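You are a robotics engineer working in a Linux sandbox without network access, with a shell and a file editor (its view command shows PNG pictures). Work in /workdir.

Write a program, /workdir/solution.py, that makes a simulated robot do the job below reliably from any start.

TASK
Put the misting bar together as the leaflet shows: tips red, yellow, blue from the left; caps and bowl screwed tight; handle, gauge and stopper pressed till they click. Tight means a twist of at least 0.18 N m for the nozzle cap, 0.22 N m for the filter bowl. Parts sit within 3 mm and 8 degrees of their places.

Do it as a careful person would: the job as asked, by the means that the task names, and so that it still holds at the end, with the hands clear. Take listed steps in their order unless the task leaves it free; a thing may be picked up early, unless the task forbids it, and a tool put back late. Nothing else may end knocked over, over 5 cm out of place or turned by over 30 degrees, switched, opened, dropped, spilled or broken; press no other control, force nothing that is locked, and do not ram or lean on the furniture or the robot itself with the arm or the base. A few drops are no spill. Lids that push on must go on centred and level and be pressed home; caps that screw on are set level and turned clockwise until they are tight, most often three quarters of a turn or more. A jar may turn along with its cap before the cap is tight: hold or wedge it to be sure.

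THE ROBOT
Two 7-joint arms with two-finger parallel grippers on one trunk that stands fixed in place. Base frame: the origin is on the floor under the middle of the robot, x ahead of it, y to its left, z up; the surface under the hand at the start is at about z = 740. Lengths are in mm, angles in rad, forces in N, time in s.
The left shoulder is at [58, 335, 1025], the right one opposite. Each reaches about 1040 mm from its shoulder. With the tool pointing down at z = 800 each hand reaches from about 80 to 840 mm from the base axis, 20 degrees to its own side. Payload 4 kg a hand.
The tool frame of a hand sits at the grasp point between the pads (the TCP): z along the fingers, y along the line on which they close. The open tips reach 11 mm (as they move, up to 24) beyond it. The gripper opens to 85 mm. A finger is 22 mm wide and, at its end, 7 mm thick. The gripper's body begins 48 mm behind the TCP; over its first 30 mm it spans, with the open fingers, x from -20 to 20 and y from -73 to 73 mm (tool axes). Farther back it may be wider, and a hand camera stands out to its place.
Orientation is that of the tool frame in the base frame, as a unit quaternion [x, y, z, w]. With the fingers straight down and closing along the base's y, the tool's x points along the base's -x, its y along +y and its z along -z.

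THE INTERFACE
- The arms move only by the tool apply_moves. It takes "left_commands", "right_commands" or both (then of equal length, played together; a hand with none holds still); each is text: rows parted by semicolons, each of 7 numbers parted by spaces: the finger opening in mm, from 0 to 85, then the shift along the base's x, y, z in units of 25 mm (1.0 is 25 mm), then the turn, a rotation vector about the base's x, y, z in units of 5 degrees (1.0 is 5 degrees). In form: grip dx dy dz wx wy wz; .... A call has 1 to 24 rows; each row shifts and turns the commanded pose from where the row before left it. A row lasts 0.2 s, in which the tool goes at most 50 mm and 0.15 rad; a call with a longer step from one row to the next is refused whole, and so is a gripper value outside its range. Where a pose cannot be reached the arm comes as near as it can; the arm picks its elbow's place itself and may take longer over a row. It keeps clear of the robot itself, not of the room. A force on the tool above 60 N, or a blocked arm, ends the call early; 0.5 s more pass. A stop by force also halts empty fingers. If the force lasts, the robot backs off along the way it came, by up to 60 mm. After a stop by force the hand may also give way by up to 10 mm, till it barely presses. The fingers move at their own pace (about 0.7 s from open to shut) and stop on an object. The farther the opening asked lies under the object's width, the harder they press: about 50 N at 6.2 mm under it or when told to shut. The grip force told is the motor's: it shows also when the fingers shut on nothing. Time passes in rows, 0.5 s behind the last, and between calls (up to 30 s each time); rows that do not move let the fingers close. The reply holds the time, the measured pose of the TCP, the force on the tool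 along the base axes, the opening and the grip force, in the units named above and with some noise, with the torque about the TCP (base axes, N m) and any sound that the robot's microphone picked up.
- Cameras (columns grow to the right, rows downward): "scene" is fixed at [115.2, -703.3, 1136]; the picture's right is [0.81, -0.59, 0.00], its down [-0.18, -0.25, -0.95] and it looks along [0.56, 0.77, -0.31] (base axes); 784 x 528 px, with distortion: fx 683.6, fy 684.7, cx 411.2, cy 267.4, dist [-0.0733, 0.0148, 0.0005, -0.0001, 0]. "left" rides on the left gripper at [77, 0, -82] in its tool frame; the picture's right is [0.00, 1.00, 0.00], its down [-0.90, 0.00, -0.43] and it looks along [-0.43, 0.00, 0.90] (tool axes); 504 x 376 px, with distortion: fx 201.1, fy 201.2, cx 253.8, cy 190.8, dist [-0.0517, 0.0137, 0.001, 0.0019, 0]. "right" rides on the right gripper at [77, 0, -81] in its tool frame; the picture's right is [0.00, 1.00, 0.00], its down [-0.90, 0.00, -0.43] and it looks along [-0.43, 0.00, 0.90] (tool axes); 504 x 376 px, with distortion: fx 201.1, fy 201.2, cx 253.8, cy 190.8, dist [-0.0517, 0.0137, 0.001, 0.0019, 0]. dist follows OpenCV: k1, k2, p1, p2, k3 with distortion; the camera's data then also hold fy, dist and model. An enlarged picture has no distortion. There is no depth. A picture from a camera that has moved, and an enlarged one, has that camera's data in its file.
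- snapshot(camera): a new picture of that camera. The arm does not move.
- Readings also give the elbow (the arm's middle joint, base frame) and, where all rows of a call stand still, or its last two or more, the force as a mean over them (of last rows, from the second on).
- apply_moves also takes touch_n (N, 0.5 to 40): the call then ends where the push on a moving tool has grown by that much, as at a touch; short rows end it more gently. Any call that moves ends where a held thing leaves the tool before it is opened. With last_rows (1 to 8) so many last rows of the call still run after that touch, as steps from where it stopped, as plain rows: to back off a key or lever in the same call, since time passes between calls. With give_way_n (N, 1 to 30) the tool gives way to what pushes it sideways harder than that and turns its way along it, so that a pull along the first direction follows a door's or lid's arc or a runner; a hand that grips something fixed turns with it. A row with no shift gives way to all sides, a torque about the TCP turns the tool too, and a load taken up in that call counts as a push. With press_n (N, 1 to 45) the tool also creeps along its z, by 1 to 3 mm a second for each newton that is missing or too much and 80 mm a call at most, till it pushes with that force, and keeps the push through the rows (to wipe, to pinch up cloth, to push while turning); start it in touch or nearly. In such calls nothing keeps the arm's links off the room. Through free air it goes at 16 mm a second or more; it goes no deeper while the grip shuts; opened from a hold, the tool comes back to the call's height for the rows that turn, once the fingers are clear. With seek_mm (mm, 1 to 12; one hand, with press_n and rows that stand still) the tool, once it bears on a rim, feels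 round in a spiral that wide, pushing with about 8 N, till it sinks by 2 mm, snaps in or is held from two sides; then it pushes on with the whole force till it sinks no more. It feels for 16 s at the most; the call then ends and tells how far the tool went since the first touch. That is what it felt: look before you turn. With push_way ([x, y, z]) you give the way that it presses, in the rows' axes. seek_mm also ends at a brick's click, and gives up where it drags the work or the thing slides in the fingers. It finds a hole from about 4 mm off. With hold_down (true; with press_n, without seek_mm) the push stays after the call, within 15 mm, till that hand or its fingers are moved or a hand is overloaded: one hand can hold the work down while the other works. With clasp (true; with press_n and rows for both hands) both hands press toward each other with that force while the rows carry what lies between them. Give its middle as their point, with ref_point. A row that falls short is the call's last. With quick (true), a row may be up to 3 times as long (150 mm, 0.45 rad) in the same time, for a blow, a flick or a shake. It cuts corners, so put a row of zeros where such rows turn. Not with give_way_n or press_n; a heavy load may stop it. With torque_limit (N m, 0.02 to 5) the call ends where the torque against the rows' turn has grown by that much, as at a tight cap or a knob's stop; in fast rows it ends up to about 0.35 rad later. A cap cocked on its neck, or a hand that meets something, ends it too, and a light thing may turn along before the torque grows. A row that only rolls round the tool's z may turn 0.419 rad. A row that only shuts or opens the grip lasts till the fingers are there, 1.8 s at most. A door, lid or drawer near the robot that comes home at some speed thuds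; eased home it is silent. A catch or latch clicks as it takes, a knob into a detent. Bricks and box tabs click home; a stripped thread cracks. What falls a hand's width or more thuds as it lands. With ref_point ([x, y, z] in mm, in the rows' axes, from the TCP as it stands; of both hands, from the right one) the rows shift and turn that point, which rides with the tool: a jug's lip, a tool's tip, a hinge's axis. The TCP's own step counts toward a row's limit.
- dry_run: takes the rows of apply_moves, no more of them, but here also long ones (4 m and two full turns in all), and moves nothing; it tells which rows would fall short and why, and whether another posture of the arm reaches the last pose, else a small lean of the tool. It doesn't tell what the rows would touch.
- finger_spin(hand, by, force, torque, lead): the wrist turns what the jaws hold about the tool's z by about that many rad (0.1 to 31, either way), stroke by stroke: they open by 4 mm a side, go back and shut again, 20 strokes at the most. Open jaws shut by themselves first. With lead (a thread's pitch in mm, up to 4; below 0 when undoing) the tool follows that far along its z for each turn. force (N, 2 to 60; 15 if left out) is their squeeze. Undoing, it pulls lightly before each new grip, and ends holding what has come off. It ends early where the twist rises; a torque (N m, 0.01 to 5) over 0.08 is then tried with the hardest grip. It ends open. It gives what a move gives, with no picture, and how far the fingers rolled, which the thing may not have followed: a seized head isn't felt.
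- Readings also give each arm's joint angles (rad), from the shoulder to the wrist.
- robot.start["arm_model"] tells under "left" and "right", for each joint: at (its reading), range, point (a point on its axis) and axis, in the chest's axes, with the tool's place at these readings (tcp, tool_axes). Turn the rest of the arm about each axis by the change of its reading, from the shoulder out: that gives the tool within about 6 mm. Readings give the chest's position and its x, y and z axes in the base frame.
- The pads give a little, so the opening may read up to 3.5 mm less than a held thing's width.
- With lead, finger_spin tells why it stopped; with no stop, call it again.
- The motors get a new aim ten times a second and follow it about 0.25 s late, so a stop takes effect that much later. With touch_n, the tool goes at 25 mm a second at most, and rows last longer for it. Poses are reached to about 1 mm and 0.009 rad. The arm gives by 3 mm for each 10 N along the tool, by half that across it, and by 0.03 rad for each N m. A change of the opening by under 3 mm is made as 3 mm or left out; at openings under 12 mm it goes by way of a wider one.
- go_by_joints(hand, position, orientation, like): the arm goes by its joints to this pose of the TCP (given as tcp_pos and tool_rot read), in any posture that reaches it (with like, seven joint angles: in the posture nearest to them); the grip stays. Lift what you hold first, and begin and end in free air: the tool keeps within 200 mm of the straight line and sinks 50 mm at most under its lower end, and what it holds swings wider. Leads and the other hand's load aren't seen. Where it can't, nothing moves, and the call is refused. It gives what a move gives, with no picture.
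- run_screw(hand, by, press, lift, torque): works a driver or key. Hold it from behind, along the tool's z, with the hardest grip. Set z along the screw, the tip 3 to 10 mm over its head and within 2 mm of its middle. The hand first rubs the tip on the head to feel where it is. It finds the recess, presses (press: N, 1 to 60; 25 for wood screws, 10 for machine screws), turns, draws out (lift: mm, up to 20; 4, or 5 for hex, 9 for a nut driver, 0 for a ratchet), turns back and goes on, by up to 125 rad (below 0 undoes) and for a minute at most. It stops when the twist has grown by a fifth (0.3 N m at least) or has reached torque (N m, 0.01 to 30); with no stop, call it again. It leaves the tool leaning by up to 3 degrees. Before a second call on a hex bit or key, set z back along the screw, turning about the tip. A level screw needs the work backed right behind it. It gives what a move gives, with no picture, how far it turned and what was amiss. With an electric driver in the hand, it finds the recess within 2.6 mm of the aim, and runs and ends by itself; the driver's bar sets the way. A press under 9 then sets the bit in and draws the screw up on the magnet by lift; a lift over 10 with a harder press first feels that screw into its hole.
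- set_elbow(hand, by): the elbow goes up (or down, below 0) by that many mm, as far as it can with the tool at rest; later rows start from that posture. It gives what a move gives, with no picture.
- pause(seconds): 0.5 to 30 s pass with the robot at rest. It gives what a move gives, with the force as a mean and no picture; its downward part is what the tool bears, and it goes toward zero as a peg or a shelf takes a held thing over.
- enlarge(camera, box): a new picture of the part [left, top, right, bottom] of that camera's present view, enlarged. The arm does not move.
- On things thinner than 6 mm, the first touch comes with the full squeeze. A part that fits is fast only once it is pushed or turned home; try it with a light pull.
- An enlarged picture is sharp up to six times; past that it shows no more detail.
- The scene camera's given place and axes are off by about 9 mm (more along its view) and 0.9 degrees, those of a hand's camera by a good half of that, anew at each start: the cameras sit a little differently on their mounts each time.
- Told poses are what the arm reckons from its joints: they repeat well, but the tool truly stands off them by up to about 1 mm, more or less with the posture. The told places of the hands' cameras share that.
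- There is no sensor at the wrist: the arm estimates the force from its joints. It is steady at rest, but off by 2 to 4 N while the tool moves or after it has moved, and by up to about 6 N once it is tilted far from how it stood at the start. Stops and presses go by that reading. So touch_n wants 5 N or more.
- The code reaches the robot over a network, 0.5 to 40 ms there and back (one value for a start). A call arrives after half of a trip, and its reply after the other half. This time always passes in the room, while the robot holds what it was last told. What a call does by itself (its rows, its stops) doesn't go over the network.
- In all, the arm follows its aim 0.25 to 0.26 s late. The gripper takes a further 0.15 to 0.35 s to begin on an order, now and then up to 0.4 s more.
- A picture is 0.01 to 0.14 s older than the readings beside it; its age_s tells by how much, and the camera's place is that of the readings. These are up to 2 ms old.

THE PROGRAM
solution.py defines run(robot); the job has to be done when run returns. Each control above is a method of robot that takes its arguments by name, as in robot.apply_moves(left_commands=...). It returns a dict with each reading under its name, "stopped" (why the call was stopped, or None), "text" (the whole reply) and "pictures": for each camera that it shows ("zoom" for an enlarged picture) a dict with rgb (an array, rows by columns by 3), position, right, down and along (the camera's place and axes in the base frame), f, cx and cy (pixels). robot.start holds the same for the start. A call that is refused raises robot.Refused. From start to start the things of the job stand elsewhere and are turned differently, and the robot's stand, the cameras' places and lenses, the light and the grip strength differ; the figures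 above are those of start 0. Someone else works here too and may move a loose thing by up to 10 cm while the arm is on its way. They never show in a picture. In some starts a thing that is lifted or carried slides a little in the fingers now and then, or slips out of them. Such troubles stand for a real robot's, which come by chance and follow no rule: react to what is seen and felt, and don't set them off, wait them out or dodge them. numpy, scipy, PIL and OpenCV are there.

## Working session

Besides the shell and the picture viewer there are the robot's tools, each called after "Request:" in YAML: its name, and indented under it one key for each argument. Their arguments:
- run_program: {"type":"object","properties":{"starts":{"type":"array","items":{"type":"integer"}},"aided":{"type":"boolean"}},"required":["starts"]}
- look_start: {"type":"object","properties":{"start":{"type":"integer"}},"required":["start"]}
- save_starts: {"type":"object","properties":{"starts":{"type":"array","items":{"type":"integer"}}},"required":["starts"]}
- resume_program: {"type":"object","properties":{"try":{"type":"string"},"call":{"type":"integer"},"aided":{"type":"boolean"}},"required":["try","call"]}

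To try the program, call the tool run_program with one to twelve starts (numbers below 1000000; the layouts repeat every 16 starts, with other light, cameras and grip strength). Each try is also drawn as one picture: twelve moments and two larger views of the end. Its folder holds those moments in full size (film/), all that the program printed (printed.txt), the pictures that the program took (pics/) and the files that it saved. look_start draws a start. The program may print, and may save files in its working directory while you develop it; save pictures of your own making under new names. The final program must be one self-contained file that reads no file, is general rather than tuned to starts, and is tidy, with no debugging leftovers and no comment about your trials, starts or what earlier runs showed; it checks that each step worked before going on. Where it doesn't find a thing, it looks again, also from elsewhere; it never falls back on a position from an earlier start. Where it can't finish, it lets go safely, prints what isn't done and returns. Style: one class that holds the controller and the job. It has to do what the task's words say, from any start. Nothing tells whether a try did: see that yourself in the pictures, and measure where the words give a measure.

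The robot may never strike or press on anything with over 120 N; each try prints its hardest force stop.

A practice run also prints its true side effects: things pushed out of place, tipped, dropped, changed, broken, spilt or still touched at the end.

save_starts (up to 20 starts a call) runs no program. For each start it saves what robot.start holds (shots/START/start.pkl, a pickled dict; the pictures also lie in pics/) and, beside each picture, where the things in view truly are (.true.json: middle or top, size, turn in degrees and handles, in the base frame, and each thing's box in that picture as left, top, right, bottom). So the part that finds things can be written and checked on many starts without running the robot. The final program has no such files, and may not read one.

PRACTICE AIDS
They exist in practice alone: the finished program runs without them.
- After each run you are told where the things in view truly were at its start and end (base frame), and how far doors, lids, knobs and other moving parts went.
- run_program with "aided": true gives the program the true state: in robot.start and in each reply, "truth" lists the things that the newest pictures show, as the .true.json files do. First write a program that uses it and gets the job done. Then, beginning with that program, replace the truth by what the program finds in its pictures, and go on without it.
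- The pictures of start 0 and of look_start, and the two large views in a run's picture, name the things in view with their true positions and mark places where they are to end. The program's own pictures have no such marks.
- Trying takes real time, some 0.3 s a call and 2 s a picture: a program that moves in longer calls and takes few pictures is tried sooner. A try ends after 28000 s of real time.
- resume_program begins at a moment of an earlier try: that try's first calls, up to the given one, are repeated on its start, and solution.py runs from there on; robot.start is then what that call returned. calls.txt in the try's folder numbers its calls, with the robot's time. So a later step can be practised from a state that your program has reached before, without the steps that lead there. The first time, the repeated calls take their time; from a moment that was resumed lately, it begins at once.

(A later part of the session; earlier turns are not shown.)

View /workdir/v/a.png

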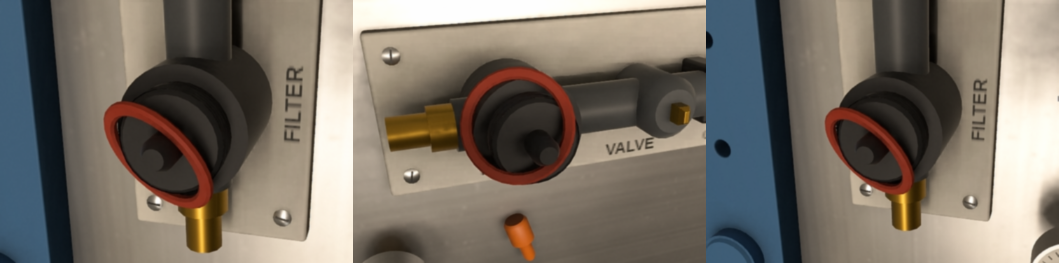

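```bash
cd /workdir && cat src/a_geometry.py; sed -n 1,46p src/b_models.py
```

```text
"""Puts the misting bar together: finds the parts with the hand cameras and fits them in the leaflet's order.

Lengths are in mm, angles in degrees unless they are joint angles, and all poses are in the base frame.
"""
from contextlib import suppress
from functools import lru_cache
from types import SimpleNamespace as Record

import cv2
import numpy as np
from scipy.optimize import least_squares
from scipy.spatial.transform import Rotation

HANDS = ("left", "right")
SIDES = {"left": 1, "right": -1}
TABLE = 740.0
UP = np.array([0.0, 0.0, 1.0])
DOWN = np.diag([-1.0, 1.0, -1.0])
MAP_ORIGIN, MAP_SIZE = np.array([100.0, -850.0]), (1200, 1750)


# ---------------------------------------------------------------- geometry

def unit(v):
    v = np.asarray(v, float)
    return v / np.maximum(np.linalg.norm(v, axis=-1, keepdims=True), 1e-12)


def turn(vector):
    return Rotation.from_rotvec(vector).as_matrix()


def yawed(degrees):
    return turn(np.multiply.outer(np.radians(degrees), UP))


def tilted(degrees):
    return turn(np.multiply.outer(np.radians(degrees), [0.0, 1.0, 0.0]))


def angle(a, b):
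    return np.degrees(np.arccos(np.clip((unit(a) * unit(b)).sum(-1), -1, 1)))


def heading(v):
    return np.degrees(np.arctan2(v[..., 1], v[..., 0]))


def wrapped(degrees):
    return (degrees + 180) % 360 - 180


def twist(R):
    return Rotation.from_matrix(R).as_rotvec()


def pose(R, t):
    return Record(R=R, t=np.array(t, float))


def compose(a, b):
    return pose(a.R @ b.R, (a.R @ b.t[..., None])[..., 0] + a.t)


def inverse(a):
    return pose(a.R.T, -a.t @ a.R)


def shifted(a, shift):
    return Record(**{**vars(a), "t": a.t + shift})


def apart(a, b):
    """How far two poses differ, with a degree counting as 2 mm."""
    return np.linalg.norm(a.t - b.t) + 2 * np.degrees(np.linalg.norm(twist(a.R @ b.R.T)))


def steps(low, high, gap):
    """Middles of equal pieces, each at most gap long, from low to high."""
    count = max(1, int(np.ceil(abs(high - low) / gap)))
    return low + (np.arange(count) + 0.5) * (high - low) / count


def lattice(*axes):
    return np.stack(np.meshgrid(*axes, indexing="ij"), -1).reshape(-1, len(axes))


def box_skin(box, gap):
    """Points on the faces, edges and corners of a box given as three (low, high) pairs."""
    axes = [np.linspace(low, high, int(np.ceil((high - low) / gap)) + 1) for low, high in box]
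    return np.concatenate([lattice(*axes[:k], box[k], *axes[k + 1:]) for k in range(3)])


def solid(profile=(), blocks=(), gap=1.0, colour=None, tinted=(-1, 300)):
    """A shape made of a turned body and of boxes, with its colour over the range of heights tinted.

    The profile lists (radius, height) from the foot outward, up and back in; a third entry marks a corner
    that shows no edge. A crease row holds a point, the edge's direction there and the outward direction.
    """
    corners = np.array([corner[:2] for corner in profile], float).reshape(-1, 2)
    runs = np.roll(corners, -1, 0) - corners
    normals = unit(runs[:, ::-1] * [1, -1])
    boxes = np.array(blocks, float).reshape(-1, 3, 2)
    creases, skin, section = [], [], None

    def circle(r, z, spacing):
        a = steps(0, 2 * np.pi, spacing / max(r, 1))
        return np.c_[r * np.cos(a), r * np.sin(a), z + 0 * a], np.c_[np.cos(a), np.sin(a), 0 * a]

    for k, corner in enumerate(corners):
        if corner[0] > 0 and len(profile[k]) == 2:
            points, out = circle(*corner, gap)
            lean = unit(normals[k] + normals[k - 1])
            creases.append(np.c_[points, np.cross(UP, out), lean[0] * out + lean[1] * UP])
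        for s in np.r_[0, steps(0, 1, 0.7 / np.linalg.norm(runs[k]))]:
            skin.append(circle(*(corner + s * runs[k]), 0.7)[0])
    if len(corners):
        pixels = np.round((corners - [0, corners[:, 1].min() - 1]) * 10).astype(np.int32)
        section = cv2.fillPoly(np.zeros(pixels.max(0)[::-1] + 3, np.uint8), [pixels], 1) > 0
    for box in boxes:
        skin.append(box_skin(box, 0.7))
        for k in range(3):
            points = lattice(*box[:k], steps(box[k, 0] + 0.5, box[k, 1] - 0.5, gap), *box[k + 1:])
            out = unit(np.sign(points - box.mean(1)) * (np.arange(3) != k))
            creases.append(np.c_[points, 0 * points + np.eye(3)[k], out])
    skin = np.concatenate(skin).astype(np.float32)
    bounds = np.c_[skin.min(0), skin.max(0)].astype(float)
    few = skin[np.random.default_rng(0).choice(len(skin), 800)].astype(float)
    tint = few[(few[:, 2] > tinted[0]) & (few[:, 2] < tinted[1])][:50]
    return Record(corners=corners, runs=runs, normals=normals, section=section, boxes=boxes, gap=gap, skin=skin,
                  creases=np.concatenate(creases), bounds=bounds, middle=bounds.mean(1), few=few, colour=colour,
                  tinted=tinted, tint=tint - unit(tint * [1, 1, 0]), span=np.linalg.norm(np.ptp(bounds, axis=1)))


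def inside(shape, points):
    hit = np.zeros(points.shape[:-1], bool)
    for box in shape.boxes:
        hit |= ((points > box[:, 0]) & (points < box[:, 1])).all(-1)
    if shape.section is not None:
        row = ((points[..., 2] - shape.corners[:, 1].min() + 1) * 10 + 0.5).astype(int)
        column = (np.hypot(points[..., 0], points[..., 1]) * 10 + 0.5).astype(int)
        hit |= shape.section[row.clip(0, len(shape.section) - 1), column.clip(0, shape.section.shape[1] - 1)]
    return hit


def outline(shape, eye, count):
    """Up to count rows of the shape's creases and rims that show from the eye, in the shape's own frame."""
    rows = [shape.creases]
    distance, bearing = np.hypot(eye[0], eye[1]) + 1e-6, np.arctan2(eye[1], eye[0])
    for corner, run, normal in zip(shape.corners, shape.runs, shape.normals):
        length = np.linalg.norm(run)
        if normal[0] < 0.05 or length < 1.5:
            continue
        cosine = (corner[0] - normal[1] / normal[0] * (eye[2] - corner[1])) / distance
        if abs(cosine) < 1:
            along = corner + steps(0, 1, shape.gap / length)[:, None] * run
            for a in (bearing - np.arccos(cosine), bearing + np.arccos(cosine)):
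                plane = np.array([[np.cos(a), np.sin(a), 0], UP])
                rows.append(np.c_[along @ plane, np.tile(np.r_[run @ plane / length, normal @ plane], (len(along), 1))])
    rows = thinned(np.concatenate(rows), 2 * count)
    start = rows[:, :3] + 0.25 * rows[:, 6:]
    march = shape.span * np.linspace(0.1, 1, 24)[:, None] ** 2
    return thinned(rows[~inside(shape, start[:, None] + unit(eye - start)[:, None] * march).any(1)], count)


def halo(shape, rows, eye):
    """Points just outside the shape's silhouette as seen from the eye."""
    sight = unit(eye - rows[:, :3])
    points = rows[:, :3] + 2.2 * unit(rows[:, 6:] - sight * (rows[:, 6:] * sight).sum(1)[:, None])
    march = shape.span * np.linspace(-0.8, 0.8, 33)[:, None]
    return points[~inside(shape, points[:, None] + sight[:, None] * march).any(1)]


def showing_tint(shape, eye):
    """Points of the shape's colour that its uncoloured parts don't hide from the eye."""
    lines = shape.tint[:, None] + unit(eye - shape.tint)[:, None] * np.arange(2, min(shape.span, 80), 1.5)[:, None]
    plain = (lines[..., 2] < shape.tinted[0] - 2) | (lines[..., 2] > shape.tinted[1] + 2)
    return shape.tint[~(inside(shape, lines) & plain).any(1)]


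def thinned(rows, count):
    return rows[np.linspace(0, len(rows) - 1, min(count, len(rows))).astype(int)]


def placed(thing, points):
    return points @ thing.R.T + thing.t


def middle(thing):
    return placed(thing, thing.shape.middle)


def cells(points):
    index = (points[..., :2] - MAP_ORIGIN + 0.5).astype(np.int32)
    return index[..., 0].clip(0, MAP_SIZE[0] - 1), index[..., 1].clip(0, MAP_SIZE[1] - 1)


def stamp(heights, things):
    """Raises a height map, in place, to the tops of these things."""
    for thing in things:
        points = placed(thing, thing.shape.skin)
        np.maximum.at(heights, cells(points), points[:, 2].astype(np.float32))
    return heights


def grown(heights, radius):
    return cv2.dilate(heights, cv2.getStructuringElement(cv2.MORPH_ELLIPSE, (2 * radius + 1,) * 2))


# ---------------------------------------------------------------- the gripper

def tip_reach(opening):
    """How far the finger tips stand beyond the TCP."""
    return np.sqrt(57.5 ** 2 - (opening / 2 - 5.5) ** 2) - 33


def finger_boxes(opening):
    """Pad, finger back, knuckle and outer link of both fingers, in the tool frame."""
    y, z = opening / 2, tip_reach(opening)
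    one = np.array([[(-11, 11), (y, y + 7), (z - 38, z)],
                    [(-7.5, 7.5), (y + 7, y + 14), (z - 38, z - 5)],
                    [(-19, 19), (np.clip(10, y - 6, y), y + 30), (-56, z - 37)],
                    [(-14, 14), (y + 30, y / 2 + 52), (-56, z - 50)]])
    other = one.copy()
    other[:, 1] = -one[:, 1, ::-1]
    return np.concatenate([one, other])


BODY_BOXES = np.array([[(-20, 20), (-68, 68), (-100, -56)], [(-62, 40), (-42, 42), (-150, -76)],
                       [(40, 106), (-25, 25), (-125, -70)], [(-47, 82), (-47, 47), (-190, -146)],
                       [(-50, 50), (-50, 50), (-355, -190)]], float)
BODY_POINTS = np.concatenate([box_skin(box, 14) for box in BODY_BOXES])


def finger_points(opening, closed=None):
    """Points on the fingers, and on the pads as they stand when closed further."""
    points = [box_skin(box, 3.7 if k % 4 < 2 else 7) for k, box in enumerate(finger_boxes(opening))]
    return np.concatenate(points + [box_skin(box, 3.7) for box in (finger_boxes(closed)[::4] if closed else ())])


def blocked(eye, points, boxes):
    """Whether the line from the eye to each point passes through one of the boxes."""
    enter, leave = 0.0, 1.0
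    for k in range(3):
        first, second = (boxes[:, k].T - eye[k])[..., None] / (points[:, k] - eye[k] + 1e-9)
        enter, leave = np.maximum(enter, np.minimum(first, second)), np.minimum(leave, np.maximum(first, second))
    return (enter < leave).any(0)


# ---------------------------------------------------------------- the things of the job

def kind(shape, grips=(), rests=(0, 180, 90), count=1, seat=0.0, mouth=0.0, symmetry=15):
    """A kind of part.

    A grip is (width, from height, to height) and, on a part that isn't round, the bearing of the hand; rests
    are the tilts it can lie at; seat is the height of its foot over the table when it is set in, and mouth
    that at which the foot meets its place; it fits there alike at turns that lie its symmetry apart.
    """
    return Record(shape=shape, grips=grips, rests=rests, count=count, seat=seat, mouth=mouth, symmetry=symmetry,
                  round=shape.section is not None)


def spray_tip(colour):
    shape = solid([(0, 0), (2, 0), (2.9, 3.4), (2.9, 6.3, 0), (8.9, 6.3), (8.9, 9.2), (6.6, 9.2, 0), (6.6, 21.5),
                   (4, 24), (0, 24)], colour=colour, tinted=(6, 23))
    return kind(shape, [(13.1, 9.2, 21.5), (17.7, 6.3, 9.2)], (0, 180, 102), seat=70, mouth=76)


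KINDS = {
    "strainer": kind(solid([(0, 0), (3.4, 0), (4.9, 2.2), (4.9, 18.6, 0), (8.55, 18.6), (8.55, 27.1), (7.75, 27.9),
                            (4.7, 27.9), (3.9, 27.1), (3.9, 18.6, 0), (0, 18.6)], colour="brass", tinted=(19, 28)),
                     [(17.0, 18.6, 27.6)], (0, 180, 78), count=3, seat=48, mouth=66),
    "red tip": spray_tip("red"),
    "yellow tip": spray_tip("yellow"),
    "blue tip": spray_tip("blue"),
    "green tip": spray_tip("green"),
    "cap": kind(solid([(11.5, 0), (16.15, 0), (16.15, 24), (15.2, 24.8), (7.7, 24.8), (6.9, 24), (6.9, 20, 0),
                       (11.5, 20, 0)], gap=1.5, colour="dark"),
                [(32.5, 1, 24)], count=3, seat=64, mouth=94),
    "ring": kind(solid([(19.35, 1), (20.35, 0), (23.3, 0), (24.3, 1), (24.3, 3), (23.3, 4), (20.35, 4), (19.35, 3)],
                       gap=3, colour="red", tinted=(3.9, 5)), rests=(0,), seat=56, mouth=68.5),
    "cartridge": kind(solid([(6.5, 0), (13.5, 0), (13.5, 2.6), (13.5, 55.4), (13.5, 58), (6.5, 58), (6.5, 55.4),
                             (6.5, 2.6)], gap=1.8, colour="dark", tinted=(55.5, 59)),
                      [(26.7, 20, 57.5)], (0, 90), seat=68, mouth=85.5),
    "bowl": kind(solid([(21.3, 0), (24.8, 0), (24.8, 16), (23.3, 16, 0), (23.3, 69.4), (21.7, 73.3), (0, 76),
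                        (0, 69.4, 0), (21.3, 69.4, 0)], gap=2.5, colour="blue", tinted=(0.5, 15)),
                 [(46.6, 28, 68)], (91, 0, 180), seat=66, mouth=126),
    "handle": kind(solid(blocks=[[(-7.8, 7.8), (-9.8, 9.8), (0, 15.3)], [(-3.7, 3.7), (9.8, 25.6), (3.5, 19)],
                                 [(-3.7, 3.7), (-25.6, -9.8), (3.5, 19)]], gap=1.3, colour="red", tinted=(2, 17)),
                   [(15.7, 0, 15.3, 90), (51.2, 3.5, 19, 0)], seat=55, mouth=63.5, symmetry=180),
    "stopper": kind(solid([(0, 0), (2.3, 0), (3.9, 2.7), (3.9, 16, 0), (7.35, 16), (7.35, 30.4), (5.8, 32), (0, 32)],
                          colour="orange", tinted=(2, 31)),
                    [(14.8, 16, 30.5)], (90, 180, 0), seat=49, mouth=64.3),
    "gauge": kind(solid([(0, 0), (3.2, 0), (4.65, 2.8), (4.65, 24.8, 0), (21, 24.8), (21, 42), (18.9, 42), (0, 42)],
                        gap=1.8, colour="pale", tinted=(25, 43)),
```

```bash
cd /workdir && cat src/c_vision.py; awk 'length>120 && !/#DBG/ {print FILENAME": "FNR}' src/*.py; python3 -m pyflakes --version
```

```text
# ---------------------------------------------------------------- pictures

SIGHT_STEPS = np.geomspace(4, 260, 20)[:, None]


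def project(view, points):
    local = (points - view.eye) @ view.axes
    return view.centre + view.f * local[..., :2] / np.maximum(local[..., 2:], 1.0)


def sight(view, pixels):
    flat = (np.asarray(pixels, float) - view.centre) / view.f
    return unit(np.concatenate([flat, np.ones_like(flat[..., :1])], -1) @ view.axes.T)


def at_height(view, pixels, z):
    way = sight(view, pixels)
    return view.eye + way * ((z - view.eye[2]) / np.minimum(way[..., 2], -0.05))[..., None]


def pixels_per_mm(view, point):
    return view.f / max((point - view.eye) @ view.axes[:, 2], 1.0)


def in_frame(view, pixels):
    x, y = pixels[..., 0], pixels[..., 1]
    return (x > 3) & (y > 3) & (x < view.soft.shape[1] - 4) & (y < view.soft.shape[0] - 4)


def lookup(image, pixels, *layer):
    index = (pixels + 0.5).astype(np.int32)
    return image[(index[..., 1].clip(0, image.shape[0] - 1), index[..., 0].clip(0, image.shape[1] - 1), *layer)]


def visible(view, points, heights=None):
    """Whether the points are in the picture, clear of the gripper and of what the height map holds."""
    shown = in_frame(view, project(view, points))
    points, tool = points[shown], view.tool
    clear = ~blocked((view.eye - tool.t) @ tool.R, (points - tool.t) @ tool.R, view.blockers)
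    if heights is not None:
        path = points[:, None] + unit(view.eye - points)[:, None] * SIGHT_STEPS
        clear &= (path[..., 2] > heights[cells(path)] - 1).all(1)
    shown[shown] = clear
    return shown


def edge_normals(view, points, directions):
    return unit((project(view, points + 0.1 * directions) - project(view, points))[..., ::-1] * [1, -1])


def edge_maps(view):
    """For eight directions, how clearly an edge runs across that direction (0 to 255), at about a pixel a mm."""
    if view.edges is None:
        small = cv2.resize(view.soft, None, fx=view.shrink, fy=view.shrink, interpolation=cv2.INTER_AREA)
        gx, gy = (cv2.Sobel(small, cv2.CV_32F, *order, scale=1 / 1600) for order in ((1, 0), (0, 1)))
        xx, xy, yy = (gx * gx).sum(2), (gx * gy).sum(2), (gy * gy).sum(2)
        power = [np.sqrt(np.abs(np.cos(a) ** 2 * xx + np.sin(2 * a) * xy + np.sin(a) ** 2 * yy))
                 for a in np.arange(8) * np.pi / 8]
        clear = [cv2.GaussianBlur(np.clip(power[k] - power[k - 4], 0, 6), (0, 0), 0.8) for k in range(8)]
        view.edges = (np.stack(clear, -1) * 42).astype(np.uint8)
    return view.edges


def nearest_edges(view, pixels, normals, reach):
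    """Offset along each normal to the most likely edge within reach, and that edge's strength."""
    offsets = np.arange(-round(reach) - 2, round(reach) + 3.0)
    profile = 0
    for side in (-1.5, 0, 1.5):
        grid = (pixels + side * normals[:, ::-1] * [1, -1])[:, None] + normals[:, None] * offsets[:, None]
        profile = profile + cv2.remap(view.soft, grid.astype(np.float32), None, cv2.INTER_LINEAR,
                                      borderMode=cv2.BORDER_REPLICATE) / 600
    slope = np.linalg.norm(profile[:, 2:] - profile[:, :-2], axis=2) / 2
    before, here, after = slope[:, :-2], slope[:, 1:-1], slope[:, 2:]
    merit = ((here >= before) & (here > after) & (here > 1.5)) * np.sqrt(np.minimum(here, 40))
    merit = merit * np.exp(-(offsets[2:-2] / (0.8 * reach)) ** 2)
    best = np.arange(len(pixels)), merit.argmax(1)
    a, b, c = before[best], here[best], after[best]
    found = merit[best] > 0
    return found * (offsets[2:-2][best[1]] + 0.5 * (a - c) / np.minimum(a - 2 * b + c, -1e-6)), found * b


def colour_map(view, colour):
    """How well each pixel shows a colour, from 0 to 255."""
    if colour not in view.colours:
        hue, saturation, value, shade = cv2.split(view.tones)
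        level = np.arange(256, dtype=np.float32)
        match = np.clip((level - 45) / 45, 0, 1)[saturation]
        match *= np.clip((level - 8) / 12, 0, 1)[cv2.multiply(saturation, value, scale=1 / 255)]
        if colour == "dark":
            match = np.clip((205 - level) / 70, 0, 1)[shade] * (1 - match)
        elif colour == "pale":
            match = np.clip((level - 50) / 60, 0, 1)[shade] * (1 - match)
        elif colour == "green line":
            ratio = view.soft[..., 1].astype(np.float32) / view.soft[..., 0]
            lines = cv2.morphologyEx(ratio, cv2.MORPH_TOPHAT, np.ones((int(7 / view.shrink) | 1,) * 2, np.uint8))
            match = np.clip((lines - 0.02) / 0.06, 0, 1)
        else:
            match *= np.exp(-(wrapped(level * 360 / 256 - HUES[colour][0]) / HUES[colour][1]) ** 4)[hue]
        view.colours[colour] = (255 * match).astype(np.uint8)
    return view.colours[colour]


def agreement(view, thing, shifts, heights=None, sharp=False):
    """How well the picture shows the thing at each shift of its place, and how much of it is in sight.

    Edges count where the outline says they are; a colour must fill the thing and end at its silhouette.
    """
    shape, centre = thing.shape, shifts.mean(0)
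    eye = (view.eye - thing.t - centre) @ thing.R
    rows = outline(shape, eye, 400 if sharp else 70)
    samples = [rows[:, :3]] + ([showing_tint(shape, eye), halo(shape, thinned(rows, 60), eye)] if shape.colour else [])
    points = placed(thing, np.concatenate(samples))
    role = np.repeat(np.arange(len(samples)), [len(sample) for sample in samples])
    shown = visible(view, points + centre, heights)
    edge = shown & (role == 0)
    if edge.sum() < 8:
        return np.zeros(len(shifts)), 0.0

    def pixels(chosen):
        return project(view, points[chosen] + shifts[:, None])

    normals = edge_normals(view, points[edge] + centre, rows[edge[:len(rows)], 3:6] @ thing.R.T)
    if sharp:
        slack = max(1.2, 0.5 * pixels_per_mm(view, thing.t))
        offset, strength = nearest_edges(view, pixels(edge)[0], normals, 2 * slack)
        score = np.mean(np.minimum(strength / 5, 1) * np.exp(-(offset / slack) ** 2), keepdims=True)
    else:
        direction = np.round(heading(normals) / 22.5).astype(int) % 8
        where = pixels(edge)
        score = (lookup(edge_maps(view), (where + 0.5) * view.shrink - 0.5, direction) * in_frame(view, where))
        score = score.mean(1) / 255
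    if shape.colour:
        filled, spilt = (lookup(colour_map(view, shape.colour), pixels(chosen)).sum(1) / (255 * max(chosen.sum(), 1))
                         for chosen in (shown & (role == 1), shown & (role == 2)))
        score = 0.6 * score + 0.4 * (score * filled if shape.colour == "pale" else filled * (1 - spilt))
    return score, edge.sum() / len(rows)


def refine(thing, views, doubt, reaches, heights=None):
    """Moves a thing so that its outline falls on the edges of the views; returns it with its score.

    doubt is the covariance of its shift and turn. Each view may disagree with the others by its own slack,
    and by 1 % in apparent size.
    """
    shape, size = thing.shape, 6 + 3 * len(views)
    prior = np.zeros((size, size))
    prior[:6, :6] = np.linalg.inv(doubt)
    for k, view in enumerate(views):
        way = middle(thing) - view.eye
        ray = np.outer(unit(way), unit(way))
        prior[6 + 3 * k:9 + 3 * k, 6 + 3 * k:9 + 3 * k] = (np.eye(3) - ray) / view.slack ** 2 + ray / (way @ way * 1e-4)
    state = np.zeros(size)

    def moved():
        R = turn(state[3:6]) @ thing.R
        return Record(**{**vars(thing), "R": R, "t": middle(thing) + state[:3] - R @ shape.middle})

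    for reach in reaches:
        now, matches = moved(), []
        for k, view in enumerate(views):
            own = slice(6 + 3 * k, 9 + 3 * k)
            rows = outline(shape, (view.eye - now.t - state[own]) @ now.R, 400)
            rows = rows[visible(view, placed(now, rows[:, :3]) + state[own], heights)]
            if len(rows) >= 8:
                points = placed(now, rows[:, :3]) + state[own]
                pixels, normals = project(view, points), edge_normals(view, points, rows[:, 3:6] @ now.R.T)
                span = max(2.0, reach * pixels_per_mm(view, now.t))
                offset, strength = nearest_edges(view, pixels, normals, span)
                slopes = np.stack([((project(view, points + e) - pixels) * normals).sum(1) * 100
                                   for e in np.eye(3) / 100], 1)
                jacobian = np.zeros((len(rows), size))
                jacobian[:, :3] = jacobian[:, own] = slopes
                jacobian[:, 3:6] = np.cross(points - middle(now), slopes)
                matches.append((jacobian, offset, np.minimum(strength / 12, 1) / 3, 0 * offset + 0.35 * span))
        if not matches:
            break
        jacobian, offset, trust, scale = (np.concatenate(column) for column in zip(*matches))
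        step = np.zeros(size)
        for _ in range(4):
            weighted = jacobian.T * (trust / (1 + ((offset - jacobian @ step) / scale) ** 2))
            step = np.linalg.solve(weighted @ jacobian + prior, weighted @ offset - prior @ state)
        state += step
    result = moved()
    result.offsets = state[6:].reshape(-1, 3)
    marks = [agreement(view, result, offset[None], heights, sharp=True) for view, offset in zip(views, result.offsets)]
    weights = np.array([shown ** 2 for _, shown in marks])
    result.evidence = weights.sum()
    result.score = weights @ [score[0] for score, _ in marks] / max(weights.sum(), 0.1)
    return result


def spread(shift, swing, frame=np.eye(3)):
    """Covariance of a pose from its standard deviations (mm, degrees) along the axes of a frame."""
    axes = np.kron(np.eye(2), frame)
    return axes @ np.diag(np.r_[np.ones(3) * shift, np.radians(np.ones(3) * swing)] ** 2) @ axes.T


def make(name, shape, R, t):
    return Record(name=name, shape=shape, R=R, t=np.array(t, float), score=0.0, leaning=False)


def read_picture(picture, gains):
    """A view without lens distortion, with the images that the searches work on."""
    rgb, f, centre = picture["rgb"], picture["f"], np.array([picture["cx"], picture["cy"]])
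    if "dist" in picture:
        lens = np.array([[f, 0, centre[0]], [0, picture.get("fy", f), centre[1]], [0, 0, 1]])
        rgb = cv2.undistort(rgb, lens, np.array(picture["dist"], float), None,
                            np.array([[f, 0, centre[0]], [0, f, centre[1]], [0, 0, 1]]))
    u, _, vt = np.linalg.svd(np.stack([picture["right"], picture["down"], picture["along"]], 1))
    eye = np.array(picture["position"], float)
    soft = cv2.GaussianBlur(4000 * np.sqrt(rgb.astype(np.float32) + 10), (0, 0), 0.9).astype(np.uint16)
    hsv = cv2.cvtColor((cv2.GaussianBlur(rgb, (0, 0), 0.8) * gains).astype(np.uint8), cv2.COLOR_RGB2HSV_FULL)
    scale = f / max(eye[2] - TABLE, 100)
    width = int(np.clip(70 * scale, 15, 250)) | 1
    ground = cv2.morphologyEx(hsv[..., 2], cv2.MORPH_CLOSE, np.ones((width, width), np.uint8))
    shade = (255.0 * hsv[..., 2] / np.maximum(ground, 1)).astype(np.uint8)
    return Record(f=f, centre=centre, told_eye=eye, told_axes=u @ vt, eye=eye, axes=u @ vt, soft=soft,
                  tones=np.dstack([hsv, shade]), shrink=min(1.0, 1.3 / scale), edges=None, colours={}, slack=1.0)


def remount(view, mount):
    """Corrects a view's place and axes by the camera's true seat on its mount."""
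    view.eye, view.axes = view.told_eye + view.told_axes @ mount[:3], view.told_axes @ turn(mount[3:])


def white_balance(rgb):
    """Gains that turn the steel table grey."""
    pixels = rgb[:rgb.shape[0] * 3 // 5].reshape(-1, 3).astype(float)
    pixels = pixels[(pixels.max(1) < 235) & (pixels.min(1) > 50)]
    cast = np.median(pixels / pixels.sum(1)[:, None], 0)
    return (cast.min() / cast).astype(np.float32)


src/f_job.py: 165
src/f_job.py: 233
python3.13: No module named pyflakes
```

```bash
cd /workdir && wc -l src/*.py && awk 'length>120 {print FILENAME": "FNR": "length}' src/*.py && cat build.py && cat ed.py && for n in sight at_height spread; do echo == $n; grep -n "\b$n\b" src/*.py; done
```

```text
  249 src/a_geometry.py
   92 src/b_models.py
  233 src/c_vision.py
  296 src/d_search.py
  362 src/e_planning.py
  646 src/f_job.py
 1878 total
src/f_job.py: 165: 127
src/f_job.py: 233: 125
src/f_job.py: 337: 199
src/f_job.py: 341: 200
src/f_job.py: 395: 127
import sys,glob
src=''.join(open(f).read() for f in sorted(glob.glob('/workdir/src/*.py')))
if sys.argv[1]=='final':
    src=''.join(l for l in src.splitlines(True) if not l.rstrip().endswith('#DBG'))
else:
    kw=dict(a.split('=',1) for a in sys.argv[2:])
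    src+='\nONLY=%s\nRESUME=%r\nSETUP=%r\n'%(kw.get('only','None'),kw.get('resume'),kw.get('setup',''))+open('/workdir/dev/wrap.py').read()
compile(src,'solution.py','exec'); open('/workdir/solution.py','w').write(src); print(len(src.splitlines()),'lines')
class E:
    def __init__(s,path): s.p='/workdir/'+path; s.s=open(s.p).read()
    def between(s,a,b,new):
        assert s.s.count(a)==1,(a,s.s.count(a)); i=s.s.index(a); j=s.s.index(b,i); s.s=s.s[:i]+new+s.s[j:]
    def rep(s,a,b):
        assert s.s.count(a)==1,(a,s.s.count(a)); s.s=s.s.replace(a,b)
    def __enter__(s): return s
    def __exit__(s,t,*a):
        if t is None: open(s.p,'w').write(s.s)
== sight
src/a_geometry.py:168:    sight = unit(eye - rows[:, :3])
src/a_geometry.py:169:    points = rows[:, :3] + 2.2 * unit(rows[:, 6:] - sight * (rows[:, 6:] * sight).sum(1)[:, None])
src/a_geometry.py:171:    return points[~inside(shape, points[:, None] + sight[:, None] * march).any(1)]
src/c_vision.py:11:def sight(view, pixels):
src/c_vision.py:17:    way = sight(view, pixels)
src/c_vision.py:104:    """How well the picture shows the thing at each shift of its place, and how much of it is in sight.
src/f_job.py:412:        """Sets the load in its target, aiming by sight and going down by touch."""
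== at_height
src/c_vision.py:16:def at_height(view, pixels, z):
== spread
src/c_vision.py:192:def spread(shift, swing, frame=np.eye(3)):
src/d_search.py:97:                found = refine(sweep([guess], [view], flat_shifts(reach, 1))[0], [view], spread([2, 2, 0.01], 0.01),
src/d_search.py:142:    return max((refine(thing, best_views(views, thing, 4), spread([5, 5, 0.3], [0.1, 0.1, 2]), (7, 5, 3, 2, 2), heights)
src/d_search.py:212:    doubt = spread([3, 3, 2], 12) if free else spread([3, 3, 0.7], [1, 1, 8])
src/d_search.py:223:    doubt = spread([2.5, 2.5, 1.2], 8) if part.leaning else spread([3, 3, 0.5], [0.7, 0.7, 8])
src/d_search.py:238:    options = [fit_part(guess, views, None, spread([1.5, 1.2, 2], [1.5, 8, 3]), (3, 2.5, 1.8, 1.2, 1, 1), spin=5)
src/d_search.py:249:    part = max((fit_part(guess, views, heights, spread(3, 12)) for guess in guesses), key=lambda part: part.score)
src/f_job.py:60:        """Whether the fingers press on something of this width; spread inside the ring they feel nothing."""
src/f_job.py:321:        seen = refine(base, [view], spread([1.5, 1.5, 0.2], 0.1), (3, 2, 1.4, 1, 0.8), heights)
src/f_job.py:350:        part = fit_part(seat, [view], heights, spread(1.5, [4, 4, 8]), (3.5, 2.5, 1.8, 1.2, 1, 1))
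src/f_job.py:471:        options = [fit_part(guess, [view], heights, spread([3, 3, 0.8], [4, 4, 0.1]), (4, 3, 2, 1.2, 1))
```

```bash
cd /workdir && cat src/f_job.py | sed -n 1,420p
```

```text
# ---------------------------------------------------------------- the job

ATTEMPTS = 14
STROKE = 240.0
# Place, yaw and forward tilt of the left hand as it surveys the table; the right hand mirrors them.
LOOKOUTS = [((440, 400, 1080), 25, 0), ((700, 280, 1060), 0, 15), ((470, 130, 1080), 0, 0)]
TILES = [[left, top, left + 200, top + 149] for top in (0, 105) for left in (0, 152, 304)]


class MistingBarJob:
    """Drives the robot, one hand at a time, and carries out the leaflet's steps.

    A step that doesn't go as planned raises RuntimeError; the part is then looked for and taken afresh.
    """

    def __init__(self, robot):
        self.robot, self.readings = robot, dict(robot.start)
        self.openings = dict.fromkeys(HANDS, 85.0)
        self.mounts = dict.fromkeys(HANDS, np.zeros(6))
        self.gains = {hand: white_balance(robot.start["pictures"][hand]["rgb"]) for hand in HANDS}
        self.load = None  # the part in the fingers, in the tool's frame
        self.surveys, self.clicked = 0, False
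        self.bar, self.ground = None, np.full(MAP_SIZE, TABLE + 150, np.float32)
        self.loose, self.fitted, self.done = [], {}, set()
        self.lost_at = self.dropped_at = None
        self.tried = []  # the ways that were taken in the present step
        self.first_views = {}
        for self.hand in HANDS:
            self.first_views[self.hand] = self.view(robot.start["pictures"][self.hand])

    # ------------------------------------------------------------ readings and moves

    def call(self, name, **arguments):
        reply = getattr(self.robot, name)(**arguments)
        self.readings.update(reply)
        self.clicked |= any(line.startswith("heard") and "snap" in line for line in reply["text"].splitlines())
        return reply

    def reading(self, name):
        return np.array(self.readings[f"{self.hand}_{name}"], float)

    def tool(self):
        return pose(Rotation.from_quat(self.reading("tool_rot")).as_matrix(), self.reading("tcp_pos"))

    def roll(self):
        return np.degrees(self.reading("joint angles")[6]) + 180

    def rows(self, poses):
        rows = (row(self.openings[self.hand], a, b) for a, b in zip(poses, poses[1:]))
        return {f"{self.hand}_commands": ";".join(rows)}

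    def stand(self, rows, **options):
        self.call("apply_moves", **self.rows([self.tool()] * (rows + 1)), **options)

    def grip(self, opening):
        self.openings[self.hand] = opening
        self.stand(1)

    def holds(self, width):
        """Whether the fingers press on something of this width; spread inside the ring they feel nothing."""
        return (-4.5 < self.reading("opening") - width < 2.5 and self.reading("grip_force") > 5
                or width == FROM_INSIDE.width)

    def follow(self, path, stride=45.0, **options):
        """Moves the tool through the poses; tells whether a force stopped it on the way."""
        ahead = short_steps(self.tool(), path, stride)[1:]
        for _ in range(2 * len(ahead) + 1):
            poses = short_steps(self.tool(), ahead[:21], 49)[:24]
            stopped = self.call("apply_moves", **self.rows(poses + poses[-1:]), **options)["stopped"]
            if self.load and not self.holds(self.load.width):
                self.lost_at, self.dropped_at, self.load = self.tool().t, self.tool().t, None
                raise RuntimeError("the part slipped out of the fingers")
            if stopped and "left the tool" not in stopped:
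                return True
            if not stopped and apart(self.tool(), poses[-1]) > 16:
                log('short', self.tool(), poses[-1], self.readings['text'][:260].replace('\n', ' '))  #DBG
                raise RuntimeError("the arm fell short")
            gaps = [apart(self.tool() if stopped else poses[-1], stop) for stop in ahead[:21]]
            ahead = ahead[int(np.argmin(gaps or [0])) + (not stopped):]
            if not ahead:
                break
        return False

    def sink(self, goal, force, leeway, stride=4.0):
        """Lowers the tool to the goal or to a touch, and tells how far above the goal it ends.

        A touch that comes more than the leeway too early counts only if it comes again at the same height.
        """
        last = np.inf
        for _ in range(6):
            over = shifted(goal, (self.tool().t[2] - goal.t[2] - 2) * UP)
            self.follow([over, goal], stride, touch_n=force)
            gap = self.tool().t[2] - goal.t[2]
            log('sink', gap, self.reading('contact_force'))  #DBG
            if gap < leeway or abs(gap - last) < 1.3:
                break
            last = gap
            self.follow([shifted(goal, (gap + 5) * UP)])
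        return gap

    def heights(self, without=None):
        things = [thing for thing in self.loose + list(self.fitted.values()) if thing is not without]
        return stamp(self.ground.copy(), things)

    def path(self, start, goal, roll, load, heights, other_way=False):
        points = [BODY_POINTS[::3], finger_points(50)[::15], finger_points(0)[::30]]
        points += [placed(load, load.shape.few[:80])] if load else []
        return route(self.hand, start, goal, roll, np.concatenate(points), heights, other_way)

    def in_reach(self, path):
        poses = [self.tool()]
        for stop in path:
            poses += [stop] if apart(stop, poses[-1]) > 0.2 else []
        try:
            return len(poses) == 1 or "every row is in reach" in self.call("dry_run", **self.rows(poses))["text"]
        except self.robot.Refused:
            return False

    def travel(self, goal, opening=None):
        """Takes the tool to a pose, over whatever stands in between."""
        heights = margins(self.heights())[-1]
        paths = (self.path(self.tool(), goal, self.roll(), self.load, heights, way) for way in (False, True))
        path = next(filter(self.in_reach, paths), None)
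        if path is None:
            raise RuntimeError("the arm can't get there")
        if opening is not None:
            self.openings[self.hand] = opening
        if self.follow(path):
            raise RuntimeError("the arm met something")

    def park(self, afresh=False):
        """Takes the hand out of the way; afresh also brings the arm back to its first posture."""
        parking = PARKING[self.hand]
        if apart(self.tool(), parking) > 20:
            with suppress(RuntimeError):
                self.travel(parking, 85)
        if apart(self.tool(), parking) > 20 or afresh:
            with suppress(RuntimeError):
                self.follow([raised(self.hand, self.tool(), 1000)])
            self.call("go_by_joints", hand=self.hand, position=parking.t.tolist(),
                      orientation=Rotation.from_matrix(parking.R).as_quat().tolist(),
                      like=self.first_views[self.hand].joints.tolist())

    def use(self, hand):
        if hand != self.hand:
            self.park()
            self.hand = hand

    def can_go(self, way, part, heights):
        """Whether the arm reaches all along a way."""
        over = hover(way.take, part) if part else way.take
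        path = self.path(self.tool(), over, self.roll(), None, heights) + [way.take]
        if way.put:
            load = Record(shape=part.shape, **vars(compose(inverse(way.take), part)))
            path += self.path(way.take, hover(way.put, entry=way.target.entry), posture(self.hand, way.take)[2],
                              load, heights) + [way.put]
        return self.in_reach(path)

    def choose(self, ways, part=None):
        """The cheapest way that the arm can go, if possible an untried one, with its hand in use; or None."""
        def cost(way):
            return way.cost + 1.5 * sum(alike(way, other) for other in self.tried if part)

        heights, ways = margins(self.heights())[-1], sorted(ways, key=cost)
        for hand in dict.fromkeys(way.hand for way in sorted(ways, key=lambda way: cost(way) + 0.6 * (way.hand != self.hand))):
            self.use(hand)
            for afresh, patience in ((False, 2), (True, 16)):
                if afresh:
                    self.park(afresh)
                left = [way for way in ways if way.hand == hand]
                while left and patience:
                    way = left[0]
                    if self.can_go(way, part, heights):
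                        log('way', way.hand, way.cost, 'failed', afresh, patience, way.take, way.put)  #DBG
                        self.tried.append(Record(take=way.take, put=way.put))
                        return way
                    log('dry', way.hand, way.cost, way.take, way.put, self.readings['text'][:300])  #DBG
                    left, patience = [other for other in left if not alike(way, other)], patience - 1
        return None

    def go_to_one(self, ways, part=None, opening=85):
        """Goes to the cheapest of these poses that is in reach, or hovers there over a part."""
        way = self.choose(ways, part)
        if way is None:
            raise RuntimeError("no hand reaches the place")
        self.travel(hover(way.take, part) if part else way.take, opening)
        return way

    # ------------------------------------------------------------ looking

    def view(self, picture):
        view = read_picture(picture, self.gains[self.hand])
        view.hand, view.tool, view.joints = self.hand, self.tool(), self.reading("joint angles")
        view.blockers = np.concatenate([finger_boxes(self.reading("opening")), BODY_BOXES[:1]]) + [-2, 2]
        remount(view, self.mounts[self.hand])
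        return view

    def enlarged(self, box):
        return self.view(self.call("enlarge", camera=self.hand, box=[int(side) for side in box])["pictures"]["zoom"])

    def look(self, point, size):
        """An enlarged view around a point that shows about size mm from top to bottom."""
        first, tool = self.first_views[self.hand], self.tool()
        point = placed(first.tool, (point - tool.t) @ tool.R)
        frame = np.array(first.soft.shape[1::-1])
        half = np.clip(size * pixels_per_mm(first, point) / frame[1], 0.17, 1) * frame / 2
        centre = np.clip(project(first, point), half, frame - half)
        return self.enlarged(np.r_[centre - half, centre + half])

    def look_round(self, point, distance, take_views, *maybe_there):
        """Views of a point from two sides, with the arm also keeping clear of things that may be there."""
        views, known = [], self.loose
        self.loose = known + list(maybe_there)
        try:
            for _ in range(2):
                self.go_to_one(vantages(point, distance, margins(self.heights()), views[-1:]))
                views += take_views()
        finally:
            self.loose = known
        return views

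    def tiles(self):
        return [self.enlarged(box) for box in TILES]

    def survey(self):
        """Looks over the whole table, each time from other places, and finds the bar, the trays and the parts."""
        shift = np.array([[0, 0, 0], [-40, 70, -40], [40, -50, -30]])[self.surveys % 3]
        self.surveys += 1
        overviews, tiles = [], []
        for hand in sorted(HANDS, key=lambda hand: hand != self.hand):
            self.use(hand)
            for place, yaw, tilt in LOOKOUTS:
                self.travel(pose(tilted(-tilt) @ yawed(yaw * SIDES[hand]) @ DOWN, (place + shift) * [1, SIDES[hand], 1]), 85)
                overviews.append(self.view(self.call("snapshot", camera=hand)["pictures"][hand]))
                tiles += self.tiles()
        if self.bar is None:
            self.locate_bar(tiles, overviews)
        bare = height_map(self.bar, [])
        found = [find_behind(overviews, overviews + tiles, self.bar, name, bare) for name in SURROUNDINGS]
        log('surroundings', found)  #DBG
        self.ground, self.loose = height_map(self.bar, [thing for thing in found if thing]), []
        self.loose = find_parts(tiles, list(self.fitted.values()), self.heights())
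        log('parts', self.loose)  #DBG

    def locate_bar(self, tiles, overviews):
        """Finds the bar, and from views of its ports all round also how the cameras truly sit on the hands."""
        bar, close_views = find_bar(tiles), []

        def adjust(bar, names, reach):
            marks = port_marks(tiles + close_views, bar, names, reach) if bar else []
            if len(marks) < 6:
                raise RuntimeError("the bar isn't to be seen")
            bar, self.mounts = calibrate(marks, bar)
            log('calibrated', len(marks), bar, self.mounts)  #DBG
            for view in tiles + overviews + close_views + list(self.first_views.values()):
                remount(view, self.mounts[view.hand])
            return bar

        bar = adjust(bar, ("drain", "gauge", "filter"), 16)
        for hand in sorted(HANDS, key=lambda hand: hand != self.hand):
            self.use(hand)
            ports = sorted((station(bar, name).t + PORT_HEIGHT * UP for name in ("nozzle 3", "nozzle 1", "valve")),
                           key=lambda point: -SIDES[hand] * point[1])
            for yaw, distance in ((50, 290), (140, 230), (230, 250)):
                with suppress(RuntimeError):
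                    self.travel(vantage(ports[0], yawed(yaw * SIDES[hand]) @ DOWN, distance))
                    close_views += [self.look(point, 190) for point in ports[:2]]
        self.bar = adjust(adjust(bar, STATIONS, 4.5), STATIONS, 2)

    def look_for_lost(self, point):
        """Looks round a point for the parts that are missing."""
        self.lost_at = None
        with suppress(RuntimeError):
            views = self.look_round(np.r_[point[:2], TABLE + 15], 300, self.tiles)
            found = find_parts(views, self.loose + list(self.fitted.values()), self.heights())
            log('found nearby', found)  #DBG
            self.loose += found

    def parts_for(self, seat):
        """The loose parts that fit a seat; a lost one is looked for where it was, then everywhere, then on the seat."""
        if self.lost_at is not None:
            self.look_for_lost(self.lost_at)
        if not any(part.name == seat.name for part in self.loose):
            self.survey()
        parts = [part for part in self.loose if part.name == seat.name]
        if not parts:
            self.lost_at = seat.t
            raise RuntimeError("it isn't to be seen")
        return parts

    def lose(self, part):
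        self.lost_at = middle(part)
        self.replace(part)

    def replace(self, part, by=None):
        """Notes that a loose part lies otherwise than was thought, or that it is gone."""
        self.loose = [other for other in self.loose if other is not part] + [by] * (by is not None)

    def confirm(self, part, take):
        """Looks at the part under the hand; returns it and the tool's pose for it, as it truly lies."""
        seen = recognise(part, [self.look(middle(part), part.shape.span + 25)], self.heights(part))
        log('confirm', part, seen)  #DBG
        if seen.score < 0.42:
            self.lose(part)
            raise RuntimeError("it isn't where it was")
        self.replace(part, seen)
        corrected = compose(seen, compose(inverse(part), take))
        if apart(corrected, take) > 18 or np.linalg.norm(middle(seen) - middle(part)) > 5:
            raise RuntimeError("it lies otherwise than it seemed")
        return seen, corrected

    def true_shift(self, base):
        """By how much a thing on the bar is off its reckoned place, as this hand sees it from here."""
        view = self.look(base.t + min(base.shape.bounds[2, 1], PORT_HEIGHT) * UP, np.ptp(base.shape.bounds[0]) + 30)
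        view.slack = 0.1
        if self.load:
            points = placed(self.load, self.load.shape.few)
            view.blockers = np.concatenate([view.blockers, [np.c_[points.min(0) - 1, points.max(0) + 1]]])
        above = [part for part in self.fitted.values() if part.t[2] > base.t[2] and part.shape is not base.shape]
        heights = stamp(np.full(MAP_SIZE, TABLE, np.float32), above)
        seen = refine(base, [view], spread([1.5, 1.5, 0.2], 0.1), (3, 2, 1.4, 1, 0.8), heights)
        log('base', base.name, seen.t - base.t, seen.score, seen.evidence)  #DBG
        return (seen.t - base.t) * [1, 1, 0] * (seen.score > 0.4 and seen.evidence > 0.05)

    def look_at_load(self):
        """A view of the part in the fingers, in the tool's frame."""
        tool = self.tool()
        view = self.look(placed(tool, middle(self.load)), self.load.shape.span + 20)
        view.eye, view.axes = (view.eye - tool.t) @ tool.R, tool.R.T @ view.axes
        view.tool, view.slack = pose(np.eye(3), np.zeros(3)), 0.1
        return view

    def measure_load(self):
        """Sees how the part sits in the fingers; if it seems to have slid, once more against another background."""
        start, views = self.tool(), [self.look_at_load()]
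        seen = find_held(self.load, views)
        log('load', *[Record(**{**vars(p), **vars(compose(start, p))}) for p in (self.load, seen)], 'shift', middle(seen) - middle(self.load), 'turn', np.degrees(twist(seen.R @ self.load.R.T)))  #DBG
        if seen.score < 0.5 or apart(seen, self.load) > 11:
            self.follow([raised(self.hand, start, start.t[2] + 80)], 20)
            seen = find_held(self.load, views + [self.look_at_load()])
            log('again', *[Record(**{**vars(p), **vars(compose(self.tool(), p))}) for p in (seen,)], 'shift', middle(seen) - middle(self.load), 'turn', np.degrees(twist(seen.R @ self.load.R.T)))  #DBG
            self.follow([start], 20)
        if seen.score > 0.5:
            self.load.R, self.load.t = seen.R, seen.t

    def inspect(self, seat):
        """The part on a seat, as seen from here or, if in doubt, from two other sides; None if it isn't there."""
        heights = self.heights(seat)
        view = self.look(middle(seat), seat.shape.span + 25)
        part = fit_part(seat, [view], heights, spread(1.5, [4, 4, 8]), (3.5, 2.5, 1.8, 1.2, 1, 1))
        log('seated', seat, part, part.evidence, is_seated(part, seat))  #DBG
        if part.score < 0.5 or not is_seated(part, seat):
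            views = self.look_round(middle(seat), 210, lambda: [self.look(middle(seat), seat.shape.span + 45)], seat)
            part = find_perched(seat, views, heights)
            log('perched', part, is_seated(part, seat))  #DBG
        return part if part.score > 0.5 else None

    # ------------------------------------------------------------ handling the parts

    def plan(self, parts, seat):
        """The best of these parts to take and the way to move it: to the seat, or first to a better position."""
        maps = [margins(self.heights(part)) for part in parts]
        ways = [transfers(part, [aim_at(seat)], room) for part, room in zip(parts, maps)]
        for limit in (6, np.inf):
            for k in sorted(range(len(parts)), key=lambda k: cheapest(ways[k])):
                if limit > 6:
                    ways[k] = sorted(ways[k] + detours(parts[k], aim_at(seat), maps[k]), key=lambda way: way.cost)
                way = self.choose([way for way in ways[k] if way.cost < limit], parts[k])
                if way:
                    return parts[k], way
        return self.plan_to_make_room(parts[0])

    def plan_to_make_room(self, part):
        """A neighbour that hems a part in, and the way to move it aside."""
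        def distance(other):
            return np.linalg.norm(middle(other) - middle(part))

        for other in sorted(self.loose, key=distance):
            if 0 < distance(other) < 90 and other.name not in ("green tip", "ring"):
                maps = margins(self.heights(other))
                way = self.choose(transfers(other, lay_bys(other.name, self.heights()), maps), other)
                if way:
                    return other, way
        self.lose(part)
        raise RuntimeError("no hand gets hold of it")

    def take(self, part, way):
        grip = way.grip
        self.travel(hover(way.take, part), grip.near)
        part, way.take = self.confirm(part, way.take)
        leeway = 3 + grip.beyond
        free = self.sink(shifted(way.take, -grip.beyond * UP), 8, leeway, 5) < leeway
        if free:
            self.grip(grip.tight)
        log('gripped', free, grip.width, self.reading('opening'), self.reading('grip_force'), self.tool().t - way.take.t)  #DBG
        if not (free and self.holds(grip.width)):
            self.let_go(grip, part)
            self.lose(part)
            raise RuntimeError("the fingers didn't get hold of it")
        self.replace(part)
        held = compose(inverse(way.take), part)
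        held.t += (way.take.t - self.tool().t) @ way.take.R * [1, 0, 1]
        self.load = Record(name=part.name, shape=part.shape, width=grip.width, grip=grip, **vars(held))
        self.follow([shifted(self.tool(), 12 * UP)], 6)

    def let_go(self, grip, part=None):
        self.load = None
        self.grip(grip.loose)
        self.follow([hover(self.tool(), part)], 20)

    def put(self, way):
        """Sets the load in its target, aiming by sight and going down by touch."""
        target, beyond = way.target, 6.0
        leeway = np.clip(0.4 * target.entry, 3.5, 7)
        for attempt in range(2):
            self.travel(hover(landing(way.put, self.load, target), entry=target.entry))
            self.measure_load()
            shift = self.true_shift(target.base) if target.base else np.zeros(3)
            goal = landing(self.tool(), self.load, shifted(target, shift))
            if angle(goal.R[:, 2], way.put.R[:, 2]) > 17:
```

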